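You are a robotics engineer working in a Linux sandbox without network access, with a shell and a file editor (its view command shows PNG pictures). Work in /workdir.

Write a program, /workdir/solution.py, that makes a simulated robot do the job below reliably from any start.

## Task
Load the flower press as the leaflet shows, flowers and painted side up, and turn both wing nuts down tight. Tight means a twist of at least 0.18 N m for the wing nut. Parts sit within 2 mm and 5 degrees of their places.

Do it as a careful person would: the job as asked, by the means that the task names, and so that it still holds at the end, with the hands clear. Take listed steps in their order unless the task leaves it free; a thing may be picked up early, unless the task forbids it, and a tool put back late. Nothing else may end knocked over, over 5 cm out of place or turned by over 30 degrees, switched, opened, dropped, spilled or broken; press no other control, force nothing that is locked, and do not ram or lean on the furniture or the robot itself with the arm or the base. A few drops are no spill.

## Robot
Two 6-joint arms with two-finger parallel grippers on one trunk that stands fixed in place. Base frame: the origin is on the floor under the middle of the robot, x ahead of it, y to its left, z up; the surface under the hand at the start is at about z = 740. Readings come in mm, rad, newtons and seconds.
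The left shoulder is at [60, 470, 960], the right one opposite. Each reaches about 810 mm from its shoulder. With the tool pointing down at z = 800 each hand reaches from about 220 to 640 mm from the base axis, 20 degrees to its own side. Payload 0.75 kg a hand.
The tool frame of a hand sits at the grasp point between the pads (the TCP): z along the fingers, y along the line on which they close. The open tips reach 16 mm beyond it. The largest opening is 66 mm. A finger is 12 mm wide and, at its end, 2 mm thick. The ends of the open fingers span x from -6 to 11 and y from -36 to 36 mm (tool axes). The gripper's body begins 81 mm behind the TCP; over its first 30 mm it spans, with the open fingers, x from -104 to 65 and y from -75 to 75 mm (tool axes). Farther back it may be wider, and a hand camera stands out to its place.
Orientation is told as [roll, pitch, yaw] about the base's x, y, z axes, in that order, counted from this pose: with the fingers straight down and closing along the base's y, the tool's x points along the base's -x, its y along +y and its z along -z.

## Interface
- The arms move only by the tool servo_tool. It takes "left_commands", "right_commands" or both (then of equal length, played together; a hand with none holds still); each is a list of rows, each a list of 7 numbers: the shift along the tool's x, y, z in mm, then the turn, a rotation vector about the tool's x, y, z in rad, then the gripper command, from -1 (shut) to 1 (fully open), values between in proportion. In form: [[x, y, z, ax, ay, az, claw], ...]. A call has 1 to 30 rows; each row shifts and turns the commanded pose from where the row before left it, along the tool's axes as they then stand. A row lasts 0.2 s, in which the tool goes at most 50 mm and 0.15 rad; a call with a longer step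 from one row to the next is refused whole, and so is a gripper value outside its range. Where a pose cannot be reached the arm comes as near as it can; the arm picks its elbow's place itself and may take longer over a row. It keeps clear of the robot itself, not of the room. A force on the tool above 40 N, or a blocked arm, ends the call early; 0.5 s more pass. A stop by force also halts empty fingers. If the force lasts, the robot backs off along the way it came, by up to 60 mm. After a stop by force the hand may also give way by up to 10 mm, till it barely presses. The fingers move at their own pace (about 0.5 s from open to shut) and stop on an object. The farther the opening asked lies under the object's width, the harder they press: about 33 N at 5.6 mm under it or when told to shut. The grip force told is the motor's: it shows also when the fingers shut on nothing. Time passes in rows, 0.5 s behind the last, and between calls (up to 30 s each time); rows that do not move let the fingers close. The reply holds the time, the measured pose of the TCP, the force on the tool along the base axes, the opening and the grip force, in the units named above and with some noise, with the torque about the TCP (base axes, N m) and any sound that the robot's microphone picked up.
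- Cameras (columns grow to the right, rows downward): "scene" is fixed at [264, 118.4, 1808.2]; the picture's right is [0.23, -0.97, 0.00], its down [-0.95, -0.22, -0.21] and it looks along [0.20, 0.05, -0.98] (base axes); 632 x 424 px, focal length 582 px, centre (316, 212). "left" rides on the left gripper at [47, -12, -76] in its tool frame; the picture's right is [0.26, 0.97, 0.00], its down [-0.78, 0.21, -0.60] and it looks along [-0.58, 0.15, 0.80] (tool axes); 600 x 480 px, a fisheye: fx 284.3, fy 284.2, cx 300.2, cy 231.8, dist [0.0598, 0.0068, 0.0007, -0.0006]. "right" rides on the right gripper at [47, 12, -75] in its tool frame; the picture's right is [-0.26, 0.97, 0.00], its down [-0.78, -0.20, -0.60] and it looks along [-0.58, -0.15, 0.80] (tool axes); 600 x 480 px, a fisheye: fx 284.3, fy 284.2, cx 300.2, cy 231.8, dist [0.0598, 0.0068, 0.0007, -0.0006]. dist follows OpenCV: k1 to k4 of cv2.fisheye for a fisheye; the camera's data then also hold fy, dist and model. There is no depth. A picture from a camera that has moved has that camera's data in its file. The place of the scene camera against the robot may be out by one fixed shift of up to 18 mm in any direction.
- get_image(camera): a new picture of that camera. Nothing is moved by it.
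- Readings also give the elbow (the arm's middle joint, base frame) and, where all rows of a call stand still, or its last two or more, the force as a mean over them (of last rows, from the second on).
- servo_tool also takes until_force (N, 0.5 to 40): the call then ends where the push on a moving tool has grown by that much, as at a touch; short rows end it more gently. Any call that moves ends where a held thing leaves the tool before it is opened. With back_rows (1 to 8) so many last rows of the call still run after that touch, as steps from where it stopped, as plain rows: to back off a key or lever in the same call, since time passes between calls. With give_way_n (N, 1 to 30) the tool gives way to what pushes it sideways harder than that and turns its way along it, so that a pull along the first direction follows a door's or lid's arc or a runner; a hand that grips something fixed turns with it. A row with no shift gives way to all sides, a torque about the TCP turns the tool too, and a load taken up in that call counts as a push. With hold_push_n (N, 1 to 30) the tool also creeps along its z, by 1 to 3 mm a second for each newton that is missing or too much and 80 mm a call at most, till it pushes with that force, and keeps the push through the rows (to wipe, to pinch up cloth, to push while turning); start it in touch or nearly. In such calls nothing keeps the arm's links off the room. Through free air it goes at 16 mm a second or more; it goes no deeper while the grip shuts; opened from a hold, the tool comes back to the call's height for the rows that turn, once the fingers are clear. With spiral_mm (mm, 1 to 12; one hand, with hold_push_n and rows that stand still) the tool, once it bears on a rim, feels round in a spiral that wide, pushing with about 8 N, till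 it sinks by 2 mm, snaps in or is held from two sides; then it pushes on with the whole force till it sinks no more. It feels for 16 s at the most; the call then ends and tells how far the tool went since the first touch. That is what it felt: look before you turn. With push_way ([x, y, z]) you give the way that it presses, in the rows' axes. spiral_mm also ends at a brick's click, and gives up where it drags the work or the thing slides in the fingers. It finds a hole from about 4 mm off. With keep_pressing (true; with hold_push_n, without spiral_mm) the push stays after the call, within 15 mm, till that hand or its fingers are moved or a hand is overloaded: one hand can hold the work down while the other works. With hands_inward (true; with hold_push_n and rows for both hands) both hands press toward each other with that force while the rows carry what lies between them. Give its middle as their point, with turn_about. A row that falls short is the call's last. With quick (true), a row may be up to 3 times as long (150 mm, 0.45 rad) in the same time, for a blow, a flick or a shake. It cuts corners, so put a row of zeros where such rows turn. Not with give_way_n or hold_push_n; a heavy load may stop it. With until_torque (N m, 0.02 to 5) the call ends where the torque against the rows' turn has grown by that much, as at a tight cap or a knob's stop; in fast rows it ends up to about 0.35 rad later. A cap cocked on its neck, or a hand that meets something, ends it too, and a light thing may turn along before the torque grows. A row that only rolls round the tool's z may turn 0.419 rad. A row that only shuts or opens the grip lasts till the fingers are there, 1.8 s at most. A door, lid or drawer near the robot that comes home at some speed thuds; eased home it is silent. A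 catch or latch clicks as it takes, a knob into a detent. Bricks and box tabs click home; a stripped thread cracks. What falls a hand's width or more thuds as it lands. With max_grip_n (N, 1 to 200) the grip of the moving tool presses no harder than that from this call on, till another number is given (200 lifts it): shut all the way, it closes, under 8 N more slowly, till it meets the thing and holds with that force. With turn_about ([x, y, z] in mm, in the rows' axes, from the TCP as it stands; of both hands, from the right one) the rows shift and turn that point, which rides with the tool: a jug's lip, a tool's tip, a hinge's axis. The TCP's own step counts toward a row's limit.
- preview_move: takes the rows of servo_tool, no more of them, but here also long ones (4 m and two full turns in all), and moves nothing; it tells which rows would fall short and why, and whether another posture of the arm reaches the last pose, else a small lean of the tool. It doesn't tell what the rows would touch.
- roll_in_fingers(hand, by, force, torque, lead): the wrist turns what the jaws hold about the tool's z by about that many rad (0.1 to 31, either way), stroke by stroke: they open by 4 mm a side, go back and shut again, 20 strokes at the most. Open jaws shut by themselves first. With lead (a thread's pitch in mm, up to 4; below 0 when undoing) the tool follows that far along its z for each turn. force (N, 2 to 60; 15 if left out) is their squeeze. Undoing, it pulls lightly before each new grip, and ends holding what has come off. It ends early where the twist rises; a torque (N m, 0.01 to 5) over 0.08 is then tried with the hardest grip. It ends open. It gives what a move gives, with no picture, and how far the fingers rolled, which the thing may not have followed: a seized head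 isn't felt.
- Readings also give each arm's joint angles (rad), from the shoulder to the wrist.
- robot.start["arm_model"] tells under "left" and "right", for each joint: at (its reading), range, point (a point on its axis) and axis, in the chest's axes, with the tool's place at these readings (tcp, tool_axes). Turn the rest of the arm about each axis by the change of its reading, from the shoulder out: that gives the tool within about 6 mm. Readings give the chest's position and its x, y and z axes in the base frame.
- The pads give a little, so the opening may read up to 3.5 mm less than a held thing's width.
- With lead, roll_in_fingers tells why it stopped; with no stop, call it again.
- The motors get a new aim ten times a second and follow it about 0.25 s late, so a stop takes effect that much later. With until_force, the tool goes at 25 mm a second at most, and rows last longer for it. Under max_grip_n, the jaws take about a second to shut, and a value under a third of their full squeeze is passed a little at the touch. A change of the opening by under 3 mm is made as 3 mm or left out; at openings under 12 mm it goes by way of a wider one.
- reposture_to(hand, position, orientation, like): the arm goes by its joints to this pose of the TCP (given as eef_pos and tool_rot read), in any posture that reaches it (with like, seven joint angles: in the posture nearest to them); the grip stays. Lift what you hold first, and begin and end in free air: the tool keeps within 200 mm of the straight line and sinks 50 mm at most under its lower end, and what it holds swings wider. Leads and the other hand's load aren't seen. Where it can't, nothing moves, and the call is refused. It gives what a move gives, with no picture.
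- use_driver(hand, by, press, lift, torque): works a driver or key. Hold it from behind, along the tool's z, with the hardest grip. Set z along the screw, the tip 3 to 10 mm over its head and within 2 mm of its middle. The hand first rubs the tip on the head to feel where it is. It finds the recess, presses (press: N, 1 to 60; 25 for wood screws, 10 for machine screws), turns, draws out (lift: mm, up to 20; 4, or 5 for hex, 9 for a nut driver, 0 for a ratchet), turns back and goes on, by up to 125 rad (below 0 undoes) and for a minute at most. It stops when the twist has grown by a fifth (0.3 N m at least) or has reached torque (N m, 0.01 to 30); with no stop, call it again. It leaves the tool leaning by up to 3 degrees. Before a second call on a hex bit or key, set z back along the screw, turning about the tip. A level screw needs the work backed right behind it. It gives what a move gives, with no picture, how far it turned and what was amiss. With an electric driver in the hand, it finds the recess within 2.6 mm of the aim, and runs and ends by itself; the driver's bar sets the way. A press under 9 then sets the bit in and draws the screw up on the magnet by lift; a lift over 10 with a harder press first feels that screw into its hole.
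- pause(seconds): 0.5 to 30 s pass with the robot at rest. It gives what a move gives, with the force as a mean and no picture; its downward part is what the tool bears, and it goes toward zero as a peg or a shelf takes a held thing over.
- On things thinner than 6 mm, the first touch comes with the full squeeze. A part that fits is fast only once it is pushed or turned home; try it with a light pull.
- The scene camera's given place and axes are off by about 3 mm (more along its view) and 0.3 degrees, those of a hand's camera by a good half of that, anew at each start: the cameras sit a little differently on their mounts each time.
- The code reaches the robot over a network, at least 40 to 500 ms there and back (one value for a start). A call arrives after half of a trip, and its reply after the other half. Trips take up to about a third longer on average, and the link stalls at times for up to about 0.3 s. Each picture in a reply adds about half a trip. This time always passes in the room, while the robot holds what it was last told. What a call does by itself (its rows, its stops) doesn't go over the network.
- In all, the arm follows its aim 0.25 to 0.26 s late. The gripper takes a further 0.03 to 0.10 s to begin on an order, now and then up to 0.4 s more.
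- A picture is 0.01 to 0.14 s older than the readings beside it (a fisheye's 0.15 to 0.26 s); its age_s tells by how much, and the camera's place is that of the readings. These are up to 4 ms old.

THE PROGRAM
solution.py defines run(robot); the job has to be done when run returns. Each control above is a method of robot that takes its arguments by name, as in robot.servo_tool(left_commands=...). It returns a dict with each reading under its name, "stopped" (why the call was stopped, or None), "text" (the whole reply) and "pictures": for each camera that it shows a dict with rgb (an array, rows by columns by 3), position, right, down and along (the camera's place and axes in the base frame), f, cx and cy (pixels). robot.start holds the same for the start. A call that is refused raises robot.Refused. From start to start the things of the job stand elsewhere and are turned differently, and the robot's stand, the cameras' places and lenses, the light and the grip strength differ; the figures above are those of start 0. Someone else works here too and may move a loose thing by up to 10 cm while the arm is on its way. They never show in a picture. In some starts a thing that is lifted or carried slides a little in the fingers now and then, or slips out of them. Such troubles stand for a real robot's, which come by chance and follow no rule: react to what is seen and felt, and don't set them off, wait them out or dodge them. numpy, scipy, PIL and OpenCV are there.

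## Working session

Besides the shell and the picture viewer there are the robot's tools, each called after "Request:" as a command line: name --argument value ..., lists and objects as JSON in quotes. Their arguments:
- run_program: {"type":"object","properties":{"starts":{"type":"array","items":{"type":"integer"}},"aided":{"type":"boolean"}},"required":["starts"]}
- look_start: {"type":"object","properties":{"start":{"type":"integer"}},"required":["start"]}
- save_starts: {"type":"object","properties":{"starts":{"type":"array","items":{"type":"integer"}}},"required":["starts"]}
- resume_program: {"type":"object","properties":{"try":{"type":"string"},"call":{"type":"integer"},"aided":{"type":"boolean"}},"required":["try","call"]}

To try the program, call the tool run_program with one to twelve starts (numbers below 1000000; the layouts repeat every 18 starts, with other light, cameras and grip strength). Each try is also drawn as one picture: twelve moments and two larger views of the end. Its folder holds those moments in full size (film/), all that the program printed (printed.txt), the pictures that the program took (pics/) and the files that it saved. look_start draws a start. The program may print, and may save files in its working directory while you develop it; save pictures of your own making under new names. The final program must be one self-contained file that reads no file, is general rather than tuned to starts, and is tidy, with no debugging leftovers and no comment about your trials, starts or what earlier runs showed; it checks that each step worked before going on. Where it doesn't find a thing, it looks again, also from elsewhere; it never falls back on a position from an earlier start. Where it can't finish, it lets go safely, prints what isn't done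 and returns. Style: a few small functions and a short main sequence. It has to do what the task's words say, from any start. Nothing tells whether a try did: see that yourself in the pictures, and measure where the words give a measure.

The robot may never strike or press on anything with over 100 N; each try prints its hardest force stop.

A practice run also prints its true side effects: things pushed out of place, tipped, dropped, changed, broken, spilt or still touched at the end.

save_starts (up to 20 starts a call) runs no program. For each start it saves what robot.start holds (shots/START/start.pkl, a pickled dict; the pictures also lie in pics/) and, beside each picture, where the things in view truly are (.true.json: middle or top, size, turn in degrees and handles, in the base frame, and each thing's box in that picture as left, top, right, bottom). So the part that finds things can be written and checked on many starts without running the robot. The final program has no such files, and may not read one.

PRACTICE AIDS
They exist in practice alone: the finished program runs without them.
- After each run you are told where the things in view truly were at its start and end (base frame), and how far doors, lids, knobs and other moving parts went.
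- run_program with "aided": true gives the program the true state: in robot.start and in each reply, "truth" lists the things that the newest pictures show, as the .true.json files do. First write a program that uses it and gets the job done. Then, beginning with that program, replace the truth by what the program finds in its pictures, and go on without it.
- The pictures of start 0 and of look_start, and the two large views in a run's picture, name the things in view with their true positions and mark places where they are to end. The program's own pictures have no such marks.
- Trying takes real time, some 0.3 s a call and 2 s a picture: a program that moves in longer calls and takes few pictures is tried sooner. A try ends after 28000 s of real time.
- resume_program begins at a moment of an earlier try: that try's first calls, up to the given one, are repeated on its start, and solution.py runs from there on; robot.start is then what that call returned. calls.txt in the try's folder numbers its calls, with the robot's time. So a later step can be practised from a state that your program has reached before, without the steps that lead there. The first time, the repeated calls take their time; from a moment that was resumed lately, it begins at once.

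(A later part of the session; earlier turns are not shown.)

View /workdir/pics/scenes1.png

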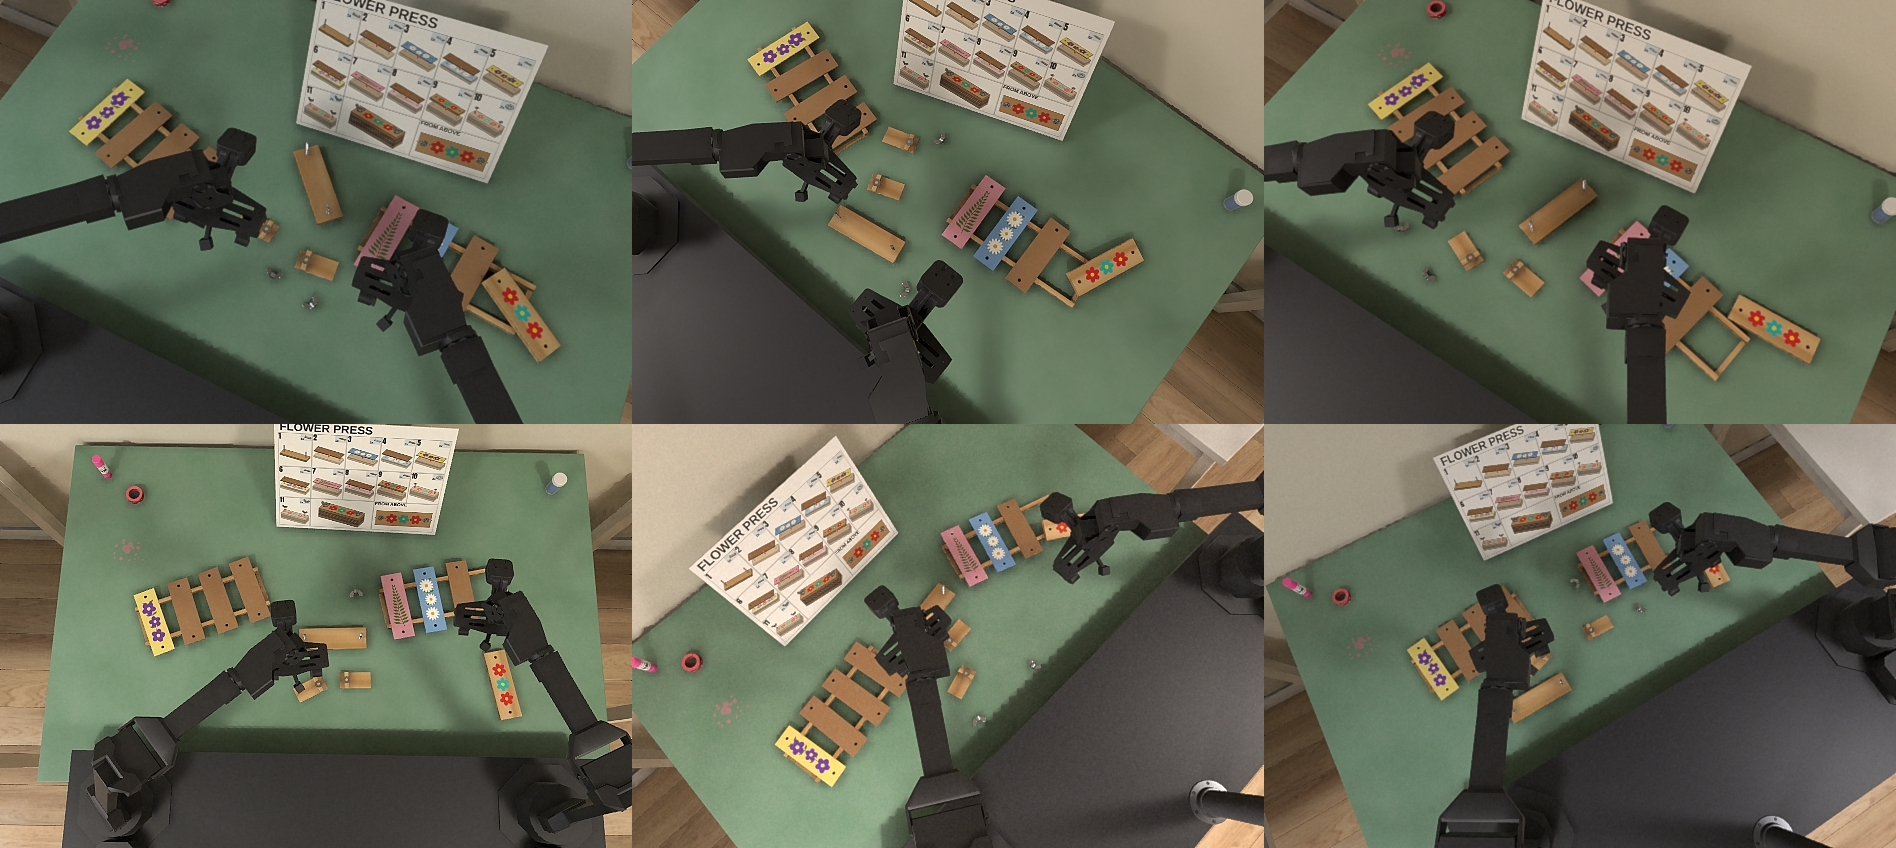

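View /workdir/pics/scenes2.png

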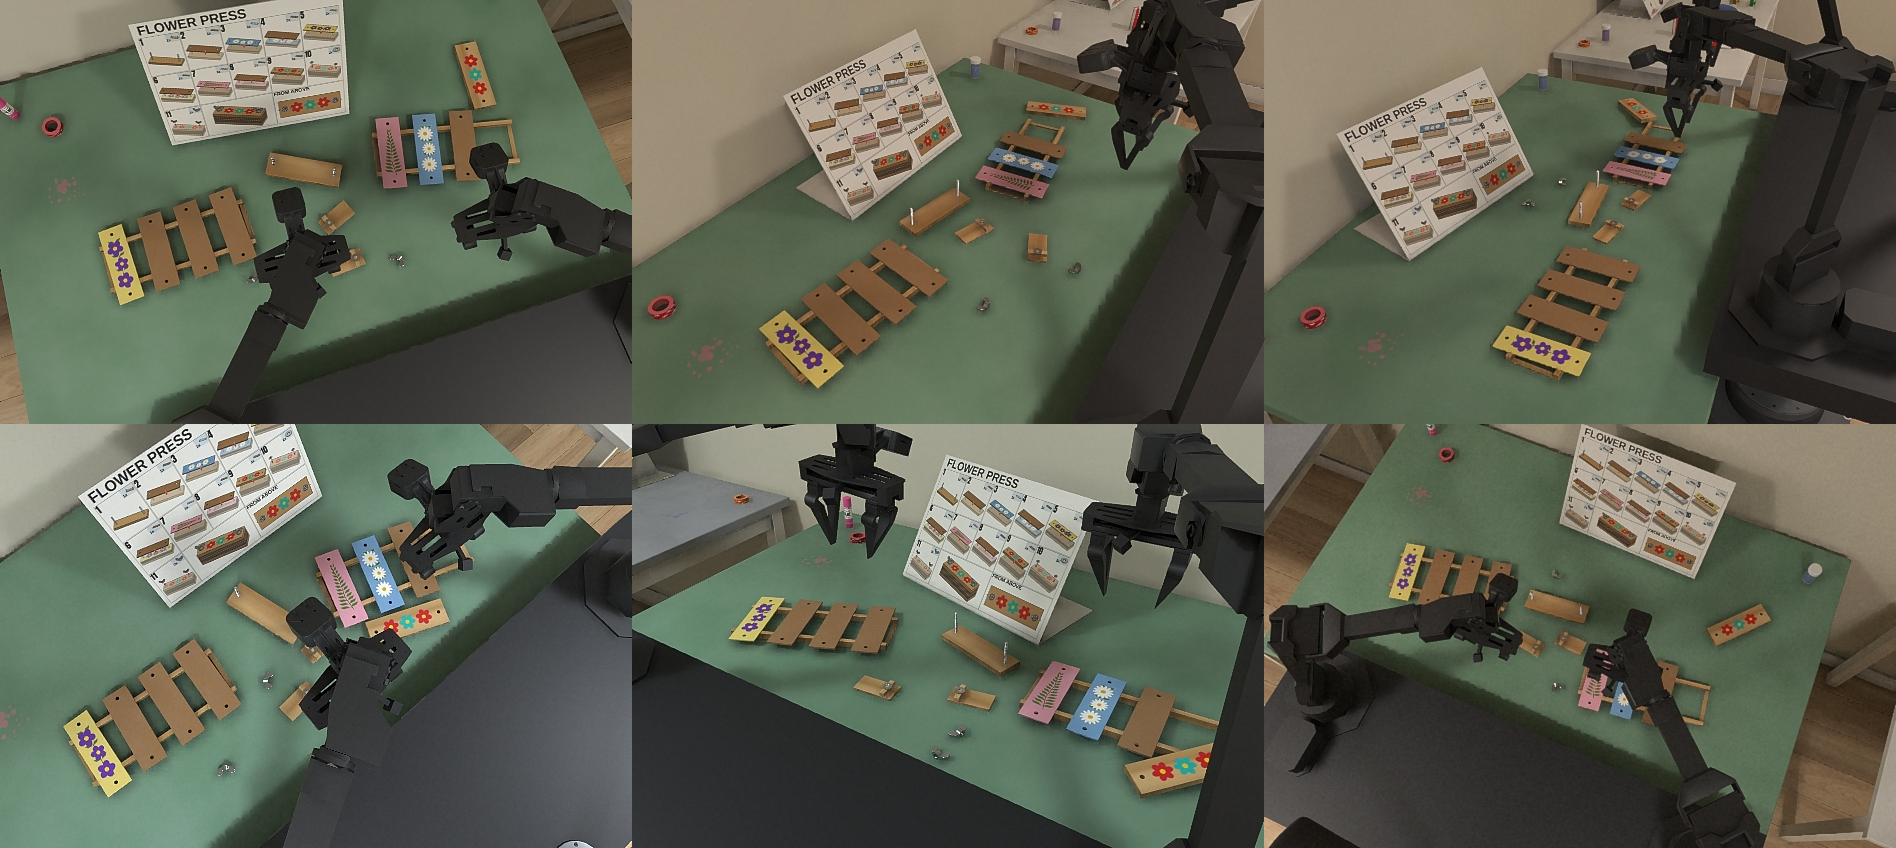

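```bash
cd /workdir && cat > tab.py <<'E'
import json,pickle,numpy as np
def truth(s):
    out=[]
    for c in ('scene','left','right'):
        for t in json.load(open(f'shots/{s}/pics/000_{c}.true.json'))['things']:
            if not any(o['name']==t['name'] and np.allclose(o['centre'],t['centre']) for o in out): out.append(t)
    return out
if __name__=='__main__':
  for s in range(18):
    d=pickle.load(open(f'shots/{s}/start.pkl','rb'))
    print('==',s,d['left_eef_pos'],d['right_eef_pos'],d['chest position'],d['pictures']['scene']['position'],d['pictures']['scene']['f'], d['arm_model']['left']['point'][1], d['arm_model']['right']['point'][1])
    for t in sorted(truth(s),key=lambda t:t['name']):
        print('  ',t['name'],t['centre'],t['yaw'],t['tilt'],t['foot_top_z'], {k:v for k,v in t.items() if k not in('name','centre','yaw','tilt','foot_top_z','box')})
E
python3 tab.py | head -330
```

```text
== 0 [322.8, 146.7, 1018.3] [278.4, -81.0, 1073.2] [0.1, -0.0, 960.0] [ 264.   118.4 1808.2] 582.5 [60.0, 470.0, 0.0] [60.0, -470.0, 0.0]
   cardboard pad [456.0, 318.0, 756.0] 6.0 0 [754.0, 758.0] {'size': [170.0, 54.0, 4.0]}
   cardboard pad [527.0, -169.0, 756.0] -2.0 0 [754.0, 758.0] {'size': [170.0, 54.0, 4.0]}
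   cardboard pad [450.0, 403.0, 756.0] 5.0 0 [754.0, 758.0] {'size': [170.0, 54.0, 4.0]}
   cardboard pad [444.0, 488.0, 756.0] 3.0 0 [754.0, 758.0] {'size': [170.0, 54.0, 4.0]}
   daisy blotter [526.0, -84.0, 755.0] -1.0 0 [754.0, 757.0] {'size': [170.0, 54.0, 3.0]}
   drying rest [527.0, -126.0, 747.0] -89.0 0 [740.0, 754.0] {'size': [330.0, 106.0, 14.0]}
   fern blotter [526.0, 1.0, 755.0] 0.0 0 [754.0, 757.0] {'size': [170.0, 54.0, 3.0]}
   painted board [408.0, -216.0, 754.0] 172.0 5 [740.0, 768.0] {'size': [170.0, 54.0, 12.0]}
   press base [584.0, 164.0, 771.0] 34.0 0 [740.0, 802.0] {'size': [170.0, 54.0, 62.0]}
   violet blotter [437.0, 572.0, 755.0] 6.0 0 [754.0, 757.0] {'size': [170.0, 54.0, 3.0]}
   washer [438.0, 198.0, 755.0] -88.0 0 [754.0, 756.0] {'size': [18.0, 18.0, 2.0]}
   washer [343.0, 98.0, 755.0] -95.0 0 [754.0, 756.0] {'size': [18.0, 18.0, 2.0]}
   washer rest [341.0, 76.0, 747.0] -95.0 0 [740.0, 754.0] {'size': [78.0, 40.0, 14.0]}
   washer rest [437.0, 220.0, 747.0] -88.0 0 [740.0, 754.0] {'size': [78.0, 40.0, 14.0]}
   wing nut [428.0, 77.0, 747.0] 176.0 90 [740.0, 754.0] {'size': [34.0, 14.0, 18.0]}
   wing nut [306.0, -7.0, 747.0] 52.0 90 [740.0, 754.0] {'size': [34.0, 14.0, 18.0]}
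== 1 [340.4, 98.5, 1008.5] [303.5, -183.0, 1085.1] [0.1, -0.0, 959.9] [ 105.3   74.7 1886.6] 553.6 [60.0, 470.0, 0.0] [60.0, -470.0, 0.0]
   cardboard pad [551.0, 264.0, 756.0] 20.0 0 [754.0, 758.0] {'size': [170.0, 54.0, 4.0]}
   cardboard pad [514.0, -307.0, 756.0] -9.0 0 [754.0, 758.0] {'size': [170.0, 54.0, 4.0]}
   cardboard pad [525.0, 345.0, 756.0] 19.0 0 [754.0, 758.0] {'size': [170.0, 54.0, 4.0]}
   cardboard pad [499.0, 426.0, 756.0] 17.0 0 [754.0, 758.0] {'size': [170.0, 54.0, 4.0]}
   daisy blotter [523.0, -222.0, 755.0] -8.0 0 [754.0, 757.0] {'size': [170.0, 54.0, 3.0]}
   drying rest [519.0, -264.0, 747.0] -96.0 0 [740.0, 754.0] {'size': [330.0, 106.0, 14.0]}
   fern blotter [531.0, -137.0, 755.0] -7.0 0 [754.0, 757.0] {'size': [170.0, 54.0, 3.0]}
   painted board [513.0, -486.0, 754.0] -103.0 13 [740.0, 768.0] {'size': [170.0, 54.0, 12.0]}
   press base [523.0, 31.0, 771.0] -143.0 0 [740.0, 802.0] {'size': [170.0, 54.0, 62.0]}
   violet blotter [473.0, 507.0, 755.0] 20.0 0 [754.0, 757.0] {'size': [170.0, 54.0, 3.0]}
   washer [390.0, 104.0, 755.0] -93.0 0 [754.0, 756.0] {'size': [18.0, 18.0, 2.0]}
   washer [387.0, 9.0, 755.0] -91.0 0 [754.0, 756.0] {'size': [18.0, 18.0, 2.0]}
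   washer rest [392.0, 126.0, 747.0] -93.0 0 [740.0, 754.0] {'size': [78.0, 40.0, 14.0]}
   washer rest [386.0, -13.0, 747.0] -91.0 0 [740.0, 754.0] {'size': [78.0, 40.0, 14.0]}
   wing nut [293.0, 60.0, 747.0] -63.0 90 [740.0, 754.0] {'size': [34.0, 14.0, 18.0]}
   wing nut [343.0, -92.0, 747.0] -23.0 90 [740.0, 754.0] {'size': [34.0, 14.0, 18.0]}
== 2 [364.7, 205.2, 995.0] [344.1, -84.1, 1018.6] [0.1, -0.0, 960.0] [ 227.7  793.8 1518.9] 432.8 [60.0, 470.0, 0.0] [60.0, -470.0, 0.0]
   cardboard pad [559.0, 289.0, 756.0] -10.0 0 [754.0, 758.0] {'size': [170.0, 54.0, 4.0]}
   cardboard pad [601.0, -235.0, 756.0] 6.0 0 [754.0, 758.0] {'size': [170.0, 54.0, 4.0]}
   cardboard pad [576.0, 372.0, 756.0] -11.0 0 [754.0, 758.0] {'size': [170.0, 54.0, 4.0]}
   cardboard pad [593.0, 456.0, 756.0] -13.0 0 [754.0, 758.0] {'size': [170.0, 54.0, 4.0]}
   daisy blotter [587.0, -151.0, 755.0] 7.0 0 [754.0, 757.0] {'size': [170.0, 54.0, 3.0]}
   drying rest [594.0, -192.0, 747.0] -81.0 0 [740.0, 754.0] {'size': [330.0, 106.0, 14.0]}
   fern blotter [574.0, -67.0, 755.0] 8.0 0 [754.0, 757.0] {'size': [170.0, 54.0, 3.0]}
   painted board [436.0, -380.0, 746.0] -95.0 0 [740.0, 752.0] {'size': [170.0, 54.0, 12.0]}
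   press base [603.0, 96.0, 771.0] -102.0 0 [740.0, 802.0] {'size': [170.0, 54.0, 62.0]}
   violet blotter [610.0, 539.0, 755.0] -10.0 0 [754.0, 757.0] {'size': [170.0, 54.0, 3.0]}
   washer [498.0, 137.0, 755.0] -109.0 0 [754.0, 756.0] {'size': [18.0, 18.0, 2.0]}
   washer [377.0, 124.0, 755.0] -73.0 0 [754.0, 756.0] {'size': [18.0, 18.0, 2.0]}
   washer rest [384.0, 103.0, 747.0] -73.0 0 [740.0, 754.0] {'size': [78.0, 40.0, 14.0]}
   washer rest [506.0, 157.0, 747.0] -109.0 0 [740.0, 754.0] {'size': [78.0, 40.0, 14.0]}
   wing nut [514.0, 12.0, 747.0] 146.0 90 [740.0, 754.0] {'size': [34.0, 14.0, 18.0]}
   wing nut [266.0, 186.0, 747.0] 174.0 90 [740.0, 754.0] {'size': [34.0, 14.0, 18.0]}
== 3 [324.4, 143.7, 1063.1] [323.3, -145.0, 1014.0] [0.0, -0.0, 960.1] [ 128.8 -118.1 1812.4] 471.0 [60.0, 470.0, 0.0] [60.0, -470.0, 0.0]
   cardboard pad [580.0, 191.0, 756.0] 21.0 0 [754.0, 758.0] {'size': [170.0, 54.0, 4.0]}
   cardboard pad [558.0, -273.0, 756.0] -7.0 0 [754.0, 758.0] {'size': [170.0, 54.0, 4.0]}
   cardboard pad [552.0, 271.0, 756.0] 20.0 0 [754.0, 758.0] {'size': [170.0, 54.0, 4.0]}
   cardboard pad [525.0, 352.0, 756.0] 18.0 0 [754.0, 758.0] {'size': [170.0, 54.0, 4.0]}
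   daisy blotter [567.0, -189.0, 755.0] -8.0 0 [754.0, 757.0] {'size': [170.0, 54.0, 3.0]}
   drying rest [563.0, -231.0, 747.0] -96.0 0 [740.0, 754.0] {'size': [330.0, 106.0, 14.0]}
   fern blotter [576.0, -105.0, 755.0] -7.0 0 [754.0, 757.0] {'size': [170.0, 54.0, 3.0]}
   painted board [603.0, -342.0, 760.0] -176.0 0 [754.0, 766.0] {'size': [170.0, 54.0, 12.0]}
   press base [552.0, 28.0, 771.0] 5.0 0 [740.0, 802.0] {'size': [170.0, 54.0, 62.0]}
   violet blotter [498.0, 432.0, 755.0] 21.0 0 [754.0, 757.0] {'size': [170.0, 54.0, 3.0]}
   washer [340.0, -30.0, 755.0] -73.0 0 [754.0, 756.0] {'size': [18.0, 18.0, 2.0]}
   washer [400.0, -24.0, 755.0] -90.0 0 [754.0, 756.0] {'size': [18.0, 18.0, 2.0]}
   washer rest [400.0, -46.0, 747.0] -90.0 0 [740.0, 754.0] {'size': [78.0, 40.0, 14.0]}
   washer rest [333.0, -9.0, 747.0] -73.0 0 [740.0, 754.0] {'size': [78.0, 40.0, 14.0]}
   wing nut [393.0, 263.0, 747.0] -164.0 90 [740.0, 754.0] {'size': [34.0, 14.0, 18.0]}
   wing nut [321.0, 210.0, 747.0] 139.0 90 [740.0, 754.0] {'size': [34.0, 14.0, 18.0]}
== 4 [328.8, 131.5, 1036.4] [421.9, -235.3, 992.0] [-0.0, -0.3, 960.0] [ 171.4   45.3 1903.4] 555.1 [60.0, 470.0, 0.0] [60.0, -470.0, 0.0]
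   cardboard pad [572.0, 236.0, 756.0] 11.0 0 [754.0, 758.0] {'size': [170.0, 54.0, 4.0]}
   cardboard pad [597.0, -285.0, 756.0] 4.0 0 [754.0, 758.0] {'size': [170.0, 54.0, 4.0]}
   cardboard pad [559.0, 320.0, 756.0] 10.0 0 [754.0, 758.0] {'size': [170.0, 54.0, 4.0]}
   cardboard pad [545.0, 404.0, 756.0] 8.0 0 [754.0, 758.0] {'size': [170.0, 54.0, 4.0]}
   daisy blotter [587.0, -201.0, 755.0] 5.0 0 [754.0, 757.0] {'size': [170.0, 54.0, 3.0]}
   drying rest [592.0, -243.0, 747.0] -83.0 0 [740.0, 754.0] {'size': [330.0, 106.0, 14.0]}
   fern blotter [577.0, -117.0, 755.0] 6.0 0 [754.0, 757.0] {'size': [170.0, 54.0, 3.0]}
   painted board [504.0, -487.0, 746.0] 26.0 0 [740.0, 752.0] {'size': [170.0, 54.0, 12.0]}
   press base [606.0, 59.0, 771.0] 40.0 0 [740.0, 802.0] {'size': [170.0, 54.0, 62.0]}
   violet blotter [531.0, 488.0, 755.0] 11.0 0 [754.0, 757.0] {'size': [170.0, 54.0, 3.0]}
   washer [376.0, 61.0, 755.0] -107.0 0 [754.0, 756.0] {'size': [18.0, 18.0, 2.0]}
   washer [482.0, 45.0, 755.0] -105.0 0 [754.0, 756.0] {'size': [18.0, 18.0, 2.0]}
   washer rest [382.0, 82.0, 747.0] -107.0 0 [740.0, 754.0] {'size': [78.0, 40.0, 14.0]}
   washer rest [477.0, 23.0, 747.0] -105.0 0 [740.0, 754.0] {'size': [78.0, 40.0, 14.0]}
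   wing nut [474.0, 103.0, 747.0] 91.0 90 [740.0, 754.0] {'size': [34.0, 14.0, 18.0]}
   wing nut [361.0, 196.0, 747.0] -134.0 90 [740.0, 754.0] {'size': [34.0, 14.0, 18.0]}
== 5 [342.3, 90.7, 1014.0] [363.8, -206.2, 989.2] [-0.1, -0.2, 960.0] [ 224.8  -39.8 1868.2] 520.6 [60.0, 470.0, 0.0] [60.0, -470.0, 0.0]
   cardboard pad [532.0, 181.0, 756.0] -8.0 0 [754.0, 758.0] {'size': [170.0, 54.0, 4.0]}
   cardboard pad [497.0, -344.0, 756.0] -4.0 0 [754.0, 758.0] {'size': [170.0, 54.0, 4.0]}
   cardboard pad [547.0, 265.0, 756.0] -9.0 0 [754.0, 758.0] {'size': [170.0, 54.0, 4.0]}
   cardboard pad [562.0, 349.0, 756.0] -11.0 0 [754.0, 758.0] {'size': [170.0, 54.0, 4.0]}
   daisy blotter [498.0, -259.0, 755.0] -3.0 0 [754.0, 757.0] {'size': [170.0, 54.0, 3.0]}
   drying rest [497.0, -301.0, 747.0] -91.0 0 [740.0, 754.0] {'size': [330.0, 106.0, 14.0]}
   fern blotter [499.0, -174.0, 755.0] -2.0 0 [754.0, 757.0] {'size': [170.0, 54.0, 3.0]}
   painted board [426.0, -465.0, 758.0] 51.0 9 [740.0, 775.0] {'size': [170.0, 54.0, 12.0]}
   press base [493.0, 27.0, 771.0] 103.0 0 [740.0, 802.0] {'size': [170.0, 54.0, 62.0]}
   violet blotter [577.0, 432.0, 755.0] -8.0 0 [754.0, 757.0] {'size': [170.0, 54.0, 3.0]}
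   washer [371.0, 49.0, 755.0] -115.0 0 [754.0, 756.0] {'size': [18.0, 18.0, 2.0]}
   washer [389.0, -65.0, 755.0] -75.0 0 [754.0, 756.0] {'size': [18.0, 18.0, 2.0]}
   washer rest [381.0, 69.0, 747.0] -115.0 0 [740.0, 754.0] {'size': [78.0, 40.0, 14.0]}
   washer rest [395.0, -86.0, 747.0] -75.0 0 [740.0, 754.0] {'size': [78.0, 40.0, 14.0]}
   wing nut [294.0, 264.0, 747.0] 12.0 90 [740.0, 754.0] {'size': [34.0, 14.0, 18.0]}
   wing nut [537.0, -99.0, 747.0] 92.0 90 [740.0, 754.0] {'size': [34.0, 14.0, 18.0]}
== 6 [387.5, 158.2, 981.1] [393.6, -139.5, 954.1] [-0.2, 0.0, 960.1] [ 157.  -126.8 1834.9] 582.5 [60.0, 470.0, 0.0] [60.0, -470.0, 0.0]
   cardboard pad [506.0, 333.0, 756.0] -14.0 0 [754.0, 758.0] {'size': [170.0, 54.0, 4.0]}
   cardboard pad [554.0, -243.0, 756.0] -8.0 0 [754.0, 758.0] {'size': [170.0, 54.0, 4.0]}
   cardboard pad [530.0, 415.0, 756.0] -15.0 0 [754.0, 758.0] {'size': [170.0, 54.0, 4.0]}
   cardboard pad [553.0, 497.0, 756.0] -17.0 0 [754.0, 758.0] {'size': [170.0, 54.0, 4.0]}
   daisy blotter [561.0, -158.0, 755.0] -7.0 0 [754.0, 757.0] {'size': [170.0, 54.0, 3.0]}
   drying rest [557.0, -200.0, 747.0] -95.0 0 [740.0, 754.0] {'size': [330.0, 106.0, 14.0]}
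   fern blotter [568.0, -74.0, 755.0] -6.0 0 [754.0, 757.0] {'size': [170.0, 54.0, 3.0]}
   painted board [530.0, -357.0, 758.0] -123.0 11 [740.0, 776.0] {'size': [170.0, 54.0, 12.0]}
   press base [615.0, 98.0, 771.0] -138.0 0 [740.0, 802.0] {'size': [170.0, 54.0, 62.0]}
   violet blotter [577.0, 578.0, 755.0] -14.0 0 [754.0, 757.0] {'size': [170.0, 54.0, 3.0]}
   washer [481.0, 147.0, 755.0] -94.0 0 [754.0, 756.0] {'size': [18.0, 18.0, 2.0]}
   washer [457.0, 49.0, 755.0] -85.0 0 [754.0, 756.0] {'size': [18.0, 18.0, 2.0]}
   washer rest [483.0, 169.0, 747.0] -94.0 0 [740.0, 754.0] {'size': [78.0, 40.0, 14.0]}
   washer rest [459.0, 27.0, 747.0] -85.0 0 [740.0, 754.0] {'size': [78.0, 40.0, 14.0]}
   wing nut [408.0, 95.0, 747.0] 90.0 90 [740.0, 754.0] {'size': [34.0, 14.0, 18.0]}
   wing nut [386.0, 4.0, 747.0] 156.0 90 [740.0, 754.0] {'size': [34.0, 14.0, 18.0]}
== 7 [380.0, 174.4, 981.7] [263.8, -120.2, 1081.0] [-0.1, 0.0, 960.0] [ 316.4 -157.6 1899.4] 525.8 [60.0, 470.0, 0.0] [60.0, -470.0, 0.0]
   cardboard pad [504.0, 311.0, 756.0] -14.0 0 [754.0, 758.0] {'size': [170.0, 54.0, 4.0]}
   cardboard pad [567.0, -216.0, 756.0] 2.0 0 [754.0, 758.0] {'size': [170.0, 54.0, 4.0]}
   cardboard pad [527.0, 393.0, 756.0] -15.0 0 [754.0, 758.0] {'size': [170.0, 54.0, 4.0]}
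   cardboard pad [550.0, 474.0, 756.0] -17.0 0 [754.0, 758.0] {'size': [170.0, 54.0, 4.0]}
   daisy blotter [560.0, -131.0, 755.0] 3.0 0 [754.0, 757.0] {'size': [170.0, 54.0, 3.0]}
   drying rest [538.0, 433.0, 747.0] -106.0 0 [740.0, 754.0] {'size': [330.0, 106.0, 14.0]}
   fern blotter [553.0, -46.0, 755.0] 4.0 0 [754.0, 757.0] {'size': [170.0, 54.0, 3.0]}
   painted board [639.0, -344.0, 758.0] 157.0 11 [740.0, 776.0] {'size': [170.0, 54.0, 12.0]}
   press base [364.0, 105.0, 771.0] 100.0 0 [740.0, 802.0] {'size': [170.0, 54.0, 62.0]}
   violet blotter [573.0, 556.0, 755.0] -14.0 0 [754.0, 757.0] {'size': [170.0, 54.0, 3.0]}
   washer [586.0, 172.0, 755.0] -73.0 0 [754.0, 756.0] {'size': [18.0, 18.0, 2.0]}
   washer [465.0, 165.0, 755.0] -70.0 0 [754.0, 756.0] {'size': [18.0, 18.0, 2.0]}
   washer rest [473.0, 144.0, 747.0] -70.0 0 [740.0, 754.0] {'size': [78.0, 40.0, 14.0]}
   washer rest [580.0, 193.0, 747.0] -73.0 0 [740.0, 754.0] {'size': [78.0, 40.0, 14.0]}
   wing nut [640.0, 124.0, 747.0] -178.0 90 [740.0, 754.0] {'size': [34.0, 14.0, 18.0]}
   wing nut [325.0, -41.0, 747.0] -149.0 90 [740.0, 754.0] {'size': [34.0, 14.0, 18.0]}
== 8 [346.0, 74.3, 1025.8] [407.6, -282.0, 981.2] [0.0, -0.0, 959.9] [ 176.9 -343.8 1876.3] 582.5 [60.0, 470.0, 0.0] [60.0, -470.0, 0.0]
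   cardboard pad [539.0, 163.0, 756.0] -17.0 0 [754.0, 758.0] {'size': [170.0, 54.0, 4.0]}
   cardboard pad [488.0, -375.0, 756.0] -15.0 0 [754.0, 758.0] {'size': [170.0, 54.0, 4.0]}
   cardboard pad [566.0, 244.0, 756.0] -18.0 0 [754.0, 758.0] {'size': [170.0, 54.0, 4.0]}
   cardboard pad [594.0, 324.0, 756.0] -20.0 0 [754.0, 758.0] {'size': [170.0, 54.0, 4.0]}
   daisy blotter [506.0, -292.0, 755.0] -14.0 0 [754.0, 757.0] {'size': [170.0, 54.0, 3.0]}
   drying rest [497.0, -333.0, 747.0] -102.0 0 [740.0, 754.0] {'size': [330.0, 106.0, 14.0]}
   fern blotter [524.0, -209.0, 755.0] -13.0 0 [754.0, 757.0] {'size': [170.0, 54.0, 3.0]}
   painted board [557.0, -536.0, 746.0] -90.0 0 [740.0, 752.0] {'size': [170.0, 54.0, 12.0]}
   press base [551.0, -50.0, 771.0] -19.0 0 [740.0, 802.0] {'size': [170.0, 54.0, 62.0]}
   violet blotter [621.0, 405.0, 755.0] -17.0 0 [754.0, 757.0] {'size': [170.0, 54.0, 3.0]}
   washer [370.0, 47.0, 755.0] -114.0 0 [754.0, 756.0] {'size': [18.0, 18.0, 2.0]}
   washer [396.0, -44.0, 755.0] -99.0 0 [754.0, 756.0] {'size': [18.0, 18.0, 2.0]}
   washer rest [379.0, 67.0, 747.0] -114.0 0 [740.0, 754.0] {'size': [78.0, 40.0, 14.0]}
   washer rest [393.0, -65.0, 747.0] -99.0 0 [740.0, 754.0] {'size': [78.0, 40.0, 14.0]}
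   wing nut [352.0, 212.0, 747.0] 122.0 90 [740.0, 754.0] {'size': [34.0, 14.0, 18.0]}
   wing nut [299.0, 102.0, 747.0] 69.0 90 [740.0, 754.0] {'size': [34.0, 14.0, 18.0]}
== 9 [342.7, 89.0, 1004.8] [435.4, -300.5, 1010.0] [-0.1, 0.2, 960.0] [ 148.1   42.1 2192.5] 582.5 [60.0, 470.0, 0.0] [60.0, -470.0, 0.0]
   cardboard pad [589.0, 221.0, 756.0] 22.0 0 [754.0, 758.0] {'size': [170.0, 54.0, 4.0]}
   cardboard pad [590.0, -325.0, 756.0] 9.0 0 [754.0, 758.0] {'size': [170.0, 54.0, 4.0]}
   cardboard pad [560.0, 301.0, 756.0] 21.0 0 [754.0, 758.0] {'size': [170.0, 54.0, 4.0]}
   cardboard pad [530.0, 380.0, 756.0] 19.0 0 [754.0, 758.0] {'size': [170.0, 54.0, 4.0]}
   daisy blotter [572.0, -242.0, 755.0] 10.0 0 [754.0, 757.0] {'size': [170.0, 54.0, 3.0]}
   drying rest [581.0, -283.0, 747.0] -78.0 0 [740.0, 754.0] {'size': [330.0, 106.0, 14.0]}
   fern blotter [554.0, -159.0, 755.0] 11.0 0 [754.0, 757.0] {'size': [170.0, 54.0, 3.0]}
   painted board [356.0, -419.0, 746.0] 12.0 0 [740.0, 752.0] {'size': [170.0, 54.0, 12.0]}
   press base [466.0, 6.0, 771.0] -88.0 0 [740.0, 802.0] {'size': [170.0, 54.0, 62.0]}
   violet blotter [500.0, 460.0, 755.0] 22.0 0 [754.0, 757.0] {'size': [170.0, 54.0, 3.0]}
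   washer [349.0, 40.0, 755.0] -62.0 0 [754.0, 756.0] {'size': [18.0, 18.0, 2.0]}
   washer [361.0, -30.0, 755.0] -88.0 0 [754.0, 756.0] {'size': [18.0, 18.0, 2.0]}
   washer rest [339.0, 60.0, 747.0] -62.0 0 [740.0, 754.0] {'size': [78.0, 40.0, 14.0]}
   washer rest [361.0, -52.0, 747.0] -88.0 0 [740.0, 754.0] {'size': [78.0, 40.0, 14.0]}
   wing nut [587.0, -53.0, 747.0] -81.0 90 [740.0, 754.0] {'size': [34.0, 14.0, 18.0]}
   wing nut [390.0, 131.0, 747.0] -7.0 90 [740.0, 754.0] {'size': [34.0, 14.0, 18.0]}
== 10 [427.5, 238.7, 975.4] [334.8, -113.9, 1000.4] [0.1, -0.1, 959.9] [ 254.2  344.8 1847.6] 450.3 [60.0, 470.0, 0.0] [60.0, -470.0, 0.0]
   cardboard pad [516.0, 317.0, 756.0] 12.0 0 [754.0, 758.0] {'size': [170.0, 54.0, 4.0]}
   cardboard pad [539.0, -213.0, 756.0] -19.0 0 [754.0, 758.0] {'size': [170.0, 54.0, 4.0]}
   cardboard pad [501.0, 401.0, 756.0] 11.0 0 [754.0, 758.0] {'size': [170.0, 54.0, 4.0]}
   cardboard pad [486.0, 485.0, 756.0] 9.0 0 [754.0, 758.0] {'size': [170.0, 54.0, 4.0]}
   daisy blotter [563.0, -131.0, 755.0] -18.0 0 [754.0, 757.0] {'size': [170.0, 54.0, 3.0]}
   drying rest [493.0, 442.0, 747.0] -80.0 0 [740.0, 754.0] {'size': [330.0, 106.0, 14.0]}
   fern blotter [586.0, -50.0, 755.0] -17.0 0 [754.0, 757.0] {'size': [170.0, 54.0, 3.0]}
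   painted board [443.0, -323.0, 758.0] 58.0 14 [740.0, 776.0] {'size': [170.0, 54.0, 12.0]}
   press base [537.0, 130.0, 771.0] 100.0 0 [740.0, 802.0] {'size': [170.0, 54.0, 62.0]}
   violet blotter [471.0, 568.0, 755.0] 12.0 0 [754.0, 757.0] {'size': [170.0, 54.0, 3.0]}
   washer [357.0, 167.0, 755.0] -73.0 0 [754.0, 756.0] {'size': [18.0, 18.0, 2.0]}
   washer [445.0, 139.0, 755.0] -84.0 0 [754.0, 756.0] {'size': [18.0, 18.0, 2.0]}
   washer rest [350.0, 188.0, 747.0] -73.0 0 [740.0, 754.0] {'size': [78.0, 40.0, 14.0]}
   washer rest [447.0, 117.0, 747.0] -84.0 0 [740.0, 754.0] {'size': [78.0, 40.0, 14.0]}
   wing nut [257.0, 28.0, 747.0] 7.0 90 [740.0, 754.0] {'size': [34.0, 14.0, 18.0]}
   wing nut [255.0, 225.0, 747.0] -113.0 90 [740.0, 754.0] {'size': [34.0, 14.0, 18.0]}
== 11 [373.1, 284.5, 1004.5] [344.7, -79.1, 1031.2] [-0.1, -0.0, 959.7] [ 170.3  269.4 1786.8] 397.7 [60.0, 470.0, 0.0] [60.0, -470.0, 0.0]
   cardboard pad [561.0, 249.0, 756.0] 8.0 0 [754.0, 758.0] {'size': [170.0, 54.0, 4.0]}
   cardboard pad [543.0, -184.0, 756.0] -5.0 0 [754.0, 758.0] {'size': [170.0, 54.0, 4.0]}
   cardboard pad [552.0, 334.0, 756.0] 7.0 0 [754.0, 758.0] {'size': [170.0, 54.0, 4.0]}
   cardboard pad [543.0, 418.0, 756.0] 5.0 0 [754.0, 758.0] {'size': [170.0, 54.0, 4.0]}
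   daisy blotter [546.0, -99.0, 755.0] -4.0 0 [754.0, 757.0] {'size': [170.0, 54.0, 3.0]}
   drying rest [548.0, 375.0, 747.0] -84.0 0 [740.0, 754.0] {'size': [330.0, 106.0, 14.0]}
   fern blotter [549.0, -14.0, 755.0] -3.0 0 [754.0, 757.0] {'size': [170.0, 54.0, 3.0]}
   painted board [434.0, -308.0, 755.0] -6.0 6 [740.0, 769.0] {'size': [170.0, 54.0, 12.0]}
   press base [329.0, 298.0, 771.0] -89.0 0 [740.0, 802.0] {'size': [170.0, 54.0, 62.0]}
   violet blotter [534.0, 503.0, 755.0] 8.0 0 [754.0, 757.0] {'size': [170.0, 54.0, 3.0]}
   washer [422.0, 236.0, 755.0] -73.0 0 [754.0, 756.0] {'size': [18.0, 18.0, 2.0]}
   washer [416.0, 89.0, 755.0] -91.0 0 [754.0, 756.0] {'size': [18.0, 18.0, 2.0]}
   washer rest [415.0, 257.0, 747.0] -73.0 0 [740.0, 754.0] {'size': [78.0, 40.0, 14.0]}
   washer rest [416.0, 67.0, 747.0] -91.0 0 [740.0, 754.0] {'size': [78.0, 40.0, 14.0]}
   wing nut [405.0, -62.0, 747.0] 21.0 90 [740.0, 754.0] {'size': [34.0, 14.0, 18.0]}
   wing nut [559.0, 54.0, 747.0] -173.0 90 [740.0, 754.0] {'size': [34.0, 14.0, 18.0]}
== 12 [371.6, 193.0, 990.2] [332.0, -124.3, 1034.0] [-0.1, 0.1, 960.1] [ 246.1  217.9 1937.2] 544.7 [60.0, 470.0, 0.0] [60.0, -470.0, 0.0]
   cardboard pad [543.0, 304.0, 756.0] 4.0 0 [754.0, 758.0] {'size': [170.0, 54.0, 4.0]}
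   cardboard pad [563.0, -256.0, 756.0] -15.0 0 [754.0, 758.0] {'size': [170.0, 54.0, 4.0]}
   cardboard pad [540.0, 389.0, 756.0] 3.0 0 [754.0, 758.0] {'size': [170.0, 54.0, 4.0]}
   cardboard pad [538.0, 474.0, 756.0] 1.0 0 [754.0, 758.0] {'size': [170.0, 54.0, 4.0]}
   daisy blotter [580.0, -173.0, 755.0] -14.0 0 [754.0, 757.0] {'size': [170.0, 54.0, 3.0]}
   drying rest [539.0, 431.0, 747.0] -88.0 0 [740.0, 754.0] {'size': [330.0, 106.0, 14.0]}
   fern blotter [598.0, -90.0, 755.0] -13.0 0 [754.0, 757.0] {'size': [170.0, 54.0, 3.0]}
   painted board [723.0, -349.0, 746.0] 175.0 0 [740.0, 752.0] {'size': [170.0, 54.0, 12.0]}
   press base [620.0, 113.0, 771.0] -118.0 0 [740.0, 802.0] {'size': [170.0, 54.0, 62.0]}
   violet blotter [535.0, 559.0, 755.0] 4.0 0 [754.0, 757.0] {'size': [170.0, 54.0, 3.0]}
   washer [392.0, 67.0, 755.0] -86.0 0 [754.0, 756.0] {'size': [18.0, 18.0, 2.0]}
   washer [484.0, 97.0, 755.0] -68.0 0 [754.0, 756.0] {'size': [18.0, 18.0, 2.0]}
   washer rest [390.0, 88.0, 747.0] -86.0 0 [740.0, 754.0] {'size': [78.0, 40.0, 14.0]}
   washer rest [493.0, 77.0, 747.0] -68.0 0 [740.0, 754.0] {'size': [78.0, 40.0, 14.0]}
   wing nut [360.0, -21.0, 747.0] -144.0 90 [740.0, 754.0] {'size': [34.0, 14.0, 18.0]}
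   wing nut [419.0, 293.0, 747.0] 120.0 90 [740.0, 754.0] {'size': [34.0, 14.0, 18.0]}
== 13 [263.6, 121.0, 1078.4] [335.2, -114.0, 984.1] [-0.1, 0.0, 960.0] [ 126.9  791.3 1510.2] 494.8 [60.0, 470.0, 0.0] [60.0, -470.0, 0.0]
   cardboard pad [586.0, 295.0, 756.0] -6.0 0 [754.0, 758.0] {'size': [170.0, 54.0, 4.0]}
   cardboard pad [588.0, -230.0, 756.0] 8.0 0 [754.0, 758.0] {'size': [170.0, 54.0, 4.0]}
   cardboard pad [598.0, 380.0, 756.0] -7.0 0 [754.0, 758.0] {'size': [170.0, 54.0, 4.0]}
   cardboard pad [609.0, 464.0, 756.0] -9.0 0 [754.0, 758.0] {'size': [170.0, 54.0, 4.0]}
   daisy blotter [572.0, -146.0, 755.0] 9.0 0 [754.0, 757.0] {'size': [170.0, 54.0, 3.0]}
   drying rest [580.0, -188.0, 747.0] -79.0 0 [740.0, 754.0] {'size': [330.0, 106.0, 14.0]}
   fern blotter [556.0, -63.0, 755.0] 10.0 0 [754.0, 757.0] {'size': [170.0, 54.0, 3.0]}
   painted board [624.0, -435.0, 746.0] -157.0 0 [740.0, 752.0] {'size': [170.0, 54.0, 12.0]}
   press base [646.0, 124.0, 771.0] -100.0 0 [740.0, 802.0] {'size': [170.0, 54.0, 62.0]}
   violet blotter [620.0, 548.0, 755.0] -6.0 0 [754.0, 757.0] {'size': [170.0, 54.0, 3.0]}
   washer [534.0, 101.0, 755.0] -108.0 0 [754.0, 756.0] {'size': [18.0, 18.0, 2.0]}
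   washer [395.0, 105.0, 755.0] -63.0 0 [754.0, 756.0] {'size': [18.0, 18.0, 2.0]}
   washer rest [405.0, 85.0, 747.0] -63.0 0 [740.0, 754.0] {'size': [78.0, 40.0, 14.0]}
   washer rest [540.0, 122.0, 747.0] -108.0 0 [740.0, 754.0] {'size': [78.0, 40.0, 14.0]}
   wing nut [414.0, 279.0, 747.0] 93.0 90 [740.0, 754.0] {'size': [34.0, 14.0, 18.0]}
   wing nut [312.0, 94.0, 747.0] 77.0 90 [740.0, 754.0] {'size': [34.0, 14.0, 18.0]}
== 14 [330.2, 256.4, 1042.8] [350.5, -53.5, 1037.4] [-0.1, -0.0, 960.0] [ 116.8 1266.3 1582.8] 582.5 [60.0, 470.0, 0.0] [60.0, -470.0, 0.0]
   cardboard pad [445.0, 397.0, 756.0] -1.0 0 [754.0, 758.0] {'size': [170.0, 54.0, 4.0]}
   cardboard pad [478.0, -142.0, 756.0] -3.0 0 [754.0, 758.0] {'size': [170.0, 54.0, 4.0]}
   cardboard pad [449.0, 482.0, 756.0] -2.0 0 [754.0, 758.0] {'size': [170.0, 54.0, 4.0]}
   cardboard pad [453.0, 567.0, 756.0] -4.0 0 [754.0, 758.0] {'size': [170.0, 54.0, 4.0]}
   daisy blotter [478.0, -57.0, 755.0] -2.0 0 [754.0, 757.0] {'size': [170.0, 54.0, 3.0]}
   drying rest [478.0, -99.0, 747.0] -90.0 0 [740.0, 754.0] {'size': [330.0, 106.0, 14.0]}
   fern blotter [479.0, 28.0, 755.0] -1.0 0 [754.0, 757.0] {'size': [170.0, 54.0, 3.0]}
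   painted board [590.0, -321.0, 753.0] 134.0 5 [740.0, 766.0] {'size': [170.0, 54.0, 12.0]}
   press base [546.0, 192.0, 771.0] -85.0 0 [740.0, 802.0] {'size': [170.0, 54.0, 62.0]}
   violet blotter [457.0, 652.0, 755.0] -1.0 0 [754.0, 757.0] {'size': [170.0, 54.0, 3.0]}
   washer [463.0, 251.0, 755.0] -102.0 0 [754.0, 756.0] {'size': [18.0, 18.0, 2.0]}
   washer [453.0, 149.0, 755.0] -106.0 0 [754.0, 756.0] {'size': [18.0, 18.0, 2.0]}
   washer rest [467.0, 272.0, 747.0] -102.0 0 [740.0, 754.0] {'size': [78.0, 40.0, 14.0]}
   washer rest [447.0, 128.0, 747.0] -106.0 0 [740.0, 754.0] {'size': [78.0, 40.0, 14.0]}
   wing nut [647.0, 128.0, 747.0] -64.0 90 [740.0, 754.0] {'size': [34.0, 14.0, 18.0]}
   wing nut [684.0, 246.0, 747.0] -164.0 90 [740.0, 754.0] {'size': [34.0, 14.0, 18.0]}
== 15 [261.2, 127.3, 1083.8] [332.1, -122.5, 1034.8] [-0.2, -0.0, 959.9] [ 225.7  229.8 1805.6] 521.2 [60.0, 470.0, 0.0] [60.0, -470.0, 0.0]
   cardboard pad [494.0, 282.0, 756.0] -4.0 0 [754.0, 758.0] {'size': [170.0, 54.0, 4.0]}
   cardboard pad [407.0, -217.0, 756.0] -21.0 0 [754.0, 758.0] {'size': [170.0, 54.0, 4.0]}
   cardboard pad [503.0, 367.0, 756.0] -5.0 0 [754.0, 758.0] {'size': [170.0, 54.0, 4.0]}
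   cardboard pad [511.0, 451.0, 756.0] -7.0 0 [754.0, 758.0] {'size': [170.0, 54.0, 4.0]}
   daisy blotter [434.0, -136.0, 755.0] -20.0 0 [754.0, 757.0] {'size': [170.0, 54.0, 3.0]}
   drying rest [421.0, -176.0, 747.0] -108.0 0 [740.0, 754.0] {'size': [330.0, 106.0, 14.0]}
   fern blotter [461.0, -55.0, 755.0] -19.0 0 [754.0, 757.0] {'size': [170.0, 54.0, 3.0]}
   painted board [314.0, -111.0, 746.0] 67.0 0 [740.0, 752.0] {'size': [170.0, 54.0, 12.0]}
   press base [524.0, 101.0, 771.0] 16.0 0 [740.0, 802.0] {'size': [170.0, 54.0, 62.0]}
   violet blotter [520.0, 536.0, 755.0] -4.0 0 [754.0, 757.0] {'size': [170.0, 54.0, 3.0]}
   washer [339.0, 146.0, 755.0] -86.0 0 [754.0, 756.0] {'size': [18.0, 18.0, 2.0]}
   washer [398.0, 80.0, 755.0] -88.0 0 [754.0, 756.0] {'size': [18.0, 18.0, 2.0]}
   washer rest [338.0, 168.0, 747.0] -86.0 0 [740.0, 754.0] {'size': [78.0, 40.0, 14.0]}
   washer rest [398.0, 58.0, 747.0] -88.0 0 [740.0, 754.0] {'size': [78.0, 40.0, 14.0]}
   wing nut [329.0, 367.0, 747.0] -119.0 90 [740.0, 754.0] {'size': [34.0, 14.0, 18.0]}
   wing nut [412.0, 189.0, 747.0] -45.0 90 [740.0, 754.0] {'size': [34.0, 14.0, 18.0]}
== 16 [283.7, 62.6, 1073.6] [415.1, -296.6, 1038.6] [0.0, 0.2, 960.1] [-294.1 -436.6 1414. ] 582.5 [60.0, 470.0, 0.0] [60.0, -470.0, 0.0]
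   cardboard pad [500.0, 218.0, 756.0] 24.0 0 [754.0, 758.0] {'size': [170.0, 54.0, 4.0]}
   cardboard pad [512.0, -342.0, 756.0] 1.0 0 [754.0, 758.0] {'size': [170.0, 54.0, 4.0]}
   cardboard pad [469.0, 297.0, 756.0] 23.0 0 [754.0, 758.0] {'size': [170.0, 54.0, 4.0]}
   cardboard pad [437.0, 376.0, 756.0] 21.0 0 [754.0, 758.0] {'size': [170.0, 54.0, 4.0]}
   daisy blotter [506.0, -257.0, 755.0] 2.0 0 [754.0, 757.0] {'size': [170.0, 54.0, 3.0]}
   drying rest [509.0, -299.0, 747.0] -86.0 0 [740.0, 754.0] {'size': [330.0, 106.0, 14.0]}
   fern blotter [501.0, -172.0, 755.0] 3.0 0 [754.0, 757.0] {'size': [170.0, 54.0, 3.0]}
   painted board [432.0, -418.0, 756.0] 135.0 8 [740.0, 772.0] {'size': [170.0, 54.0, 12.0]}
   press base [555.0, 1.0, 771.0] 72.0 0 [740.0, 802.0] {'size': [170.0, 54.0, 62.0]}
   violet blotter [406.0, 455.0, 755.0] 24.0 0 [754.0, 757.0] {'size': [170.0, 54.0, 3.0]}
   washer [361.0, 84.0, 755.0] -85.0 0 [754.0, 756.0] {'size': [18.0, 18.0, 2.0]}
   washer [418.0, -34.0, 755.0] -80.0 0 [754.0, 756.0] {'size': [18.0, 18.0, 2.0]}
   washer rest [359.0, 106.0, 747.0] -85.0 0 [740.0, 754.0] {'size': [78.0, 40.0, 14.0]}
   washer rest [422.0, -56.0, 747.0] -80.0 0 [740.0, 754.0] {'size': [78.0, 40.0, 14.0]}
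   wing nut [334.0, -80.0, 747.0] 164.0 90 [740.0, 754.0] {'size': [34.0, 14.0, 18.0]}
   wing nut [276.0, -79.0, 747.0] 80.0 90 [740.0, 754.0] {'size': [34.0, 14.0, 18.0]}
== 17 [271.5, 103.0, 1076.2] [312.3, -167.2, 1062.8] [0.1, -0.0, 959.9] [  -9.4 -214.7 2222.2] 582.5 [60.0, 470.0, 0.0] [60.0, -470.0, 0.0]
   cardboard pad [503.0, 252.0, 756.0] 12.0 0 [754.0, 758.0] {'size': [170.0, 54.0, 4.0]}
   cardboard pad [411.0, -269.0, 756.0] 6.0 0 [754.0, 758.0] {'size': [170.0, 54.0, 4.0]}
   cardboard pad [488.0, 335.0, 756.0] 11.0 0 [754.0, 758.0] {'size': [170.0, 54.0, 4.0]}
   cardboard pad [472.0, 419.0, 756.0] 9.0 0 [754.0, 758.0] {'size': [170.0, 54.0, 4.0]}
   daisy blotter [398.0, -185.0, 755.0] 7.0 0 [754.0, 757.0] {'size': [170.0, 54.0, 3.0]}
   drying rest [404.0, -227.0, 747.0] -81.0 0 [740.0, 754.0] {'size': [330.0, 106.0, 14.0]}
   fern blotter [385.0, -101.0, 755.0] 8.0 0 [754.0, 757.0] {'size': [170.0, 54.0, 3.0]}
   painted board [677.0, -396.0, 746.0] 139.0 0 [740.0, 752.0] {'size': [170.0, 54.0, 12.0]}
   press base [528.0, 77.0, 771.0] -84.0 0 [740.0, 802.0] {'size': [170.0, 54.0, 62.0]}
   violet blotter [457.0, 502.0, 755.0] 12.0 0 [754.0, 757.0] {'size': [170.0, 54.0, 3.0]}
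   washer [399.0, 80.0, 755.0] -98.0 0 [754.0, 756.0] {'size': [18.0, 18.0, 2.0]}
   washer [450.0, 24.0, 755.0] -93.0 0 [754.0, 756.0] {'size': [18.0, 18.0, 2.0]}
   washer rest [402.0, 102.0, 747.0] -98.0 0 [740.0, 754.0] {'size': [78.0, 40.0, 14.0]}
   washer rest [449.0, 2.0, 747.0] -93.0 0 [740.0, 754.0] {'size': [78.0, 40.0, 14.0]}
   wing nut [617.0, 120.0, 747.0] 77.0 90 [740.0, 754.0] {'size': [34.0, 14.0, 18.0]}
   wing nut [323.0, -15.0, 747.0] -50.0 90 [740.0, 754.0] {'size': [34.0, 14.0, 18.0]}
```

Request:
look_start --start 16

```text
time: 0.0
left_eef_pos: [283.7, 62.6, 1073.6]
left_tool_rot: [0.011, 0.005, -0.001]
left_contact_force: [0.7, -0.6, 0.2]
left_torque: [0.01, 0.01, -0.02]
left_width: 66.0
left_grip_force: 0.1
left_joint angles: [1.068, 0.407, 0.0, 0.956, 0.0, 1.791, 1.066]
left_elbow: [144.0, 318.2, 1212.0]
right_eef_pos: [415.1, -296.6, 1038.6]
right_tool_rot: [-0.007, 0.01, 0.0]
right_contact_force: [-0.1, 0.5, 0.9]
right_torque: [0.06, -0.04, -0.01]
right_width: 66.0
right_grip_force: 0.0
right_joint angles: [0.456, 0.131, 0.0, 1.478, -0.002, 1.546, 0.454]
right_elbow: [148.1, -427.1, 1249.8]
chest position: [0.0, 0.2, 960.1]
chest axes: [[1.0, -0.0002, 0.0], [0.0002, 1.0, 0.0], [0.0, 0.0, 1.0]]
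pictures: runs/002_start16/pics/000_scene.png, runs/002_start16/pics/000_right.png, runs/002_start16/pics/000_left.png
```

View /workdir/runs/002_start16/pics/000_scene.png

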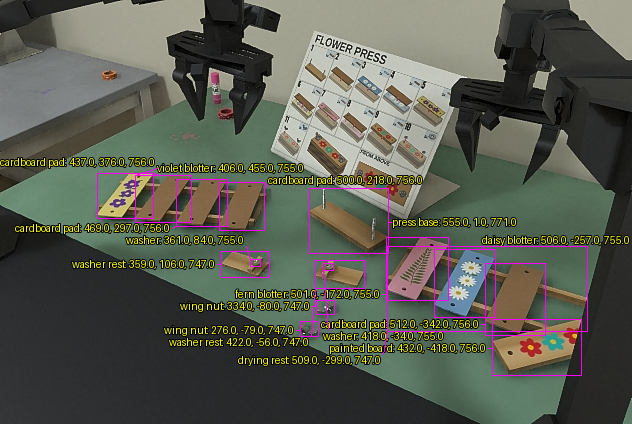

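```bash
cd /workdir && ls runs runs/* && python3 -c "
from PIL import Image
W=Image.new('RGB',(1800,1400))
W.paste(Image.open('shots/16/pics/000_scene.png').crop((260,20,480,230)).resize((880,840),Image.LANCZOS),(0,0))
W.paste(Image.open('shots/6/pics/000_scene.png').crop((285,0,560,200)).resize((900,654),Image.LANCZOS),(900,0))
W.paste(Image.open('shots/12/pics/000_scene.png').crop((120,0,360,160)).resize((900,600),Image.LANCZOS),(900,700))
W.paste(Image.open('shots/16/pics/000_scene.png').crop((210,180,400,345)).resize((640,556),Image.LANCZOS),(0,842))
W.save('pics/leaf.png')
"
```

```text
runs:
002_start16

runs/002_start16:
pics
```

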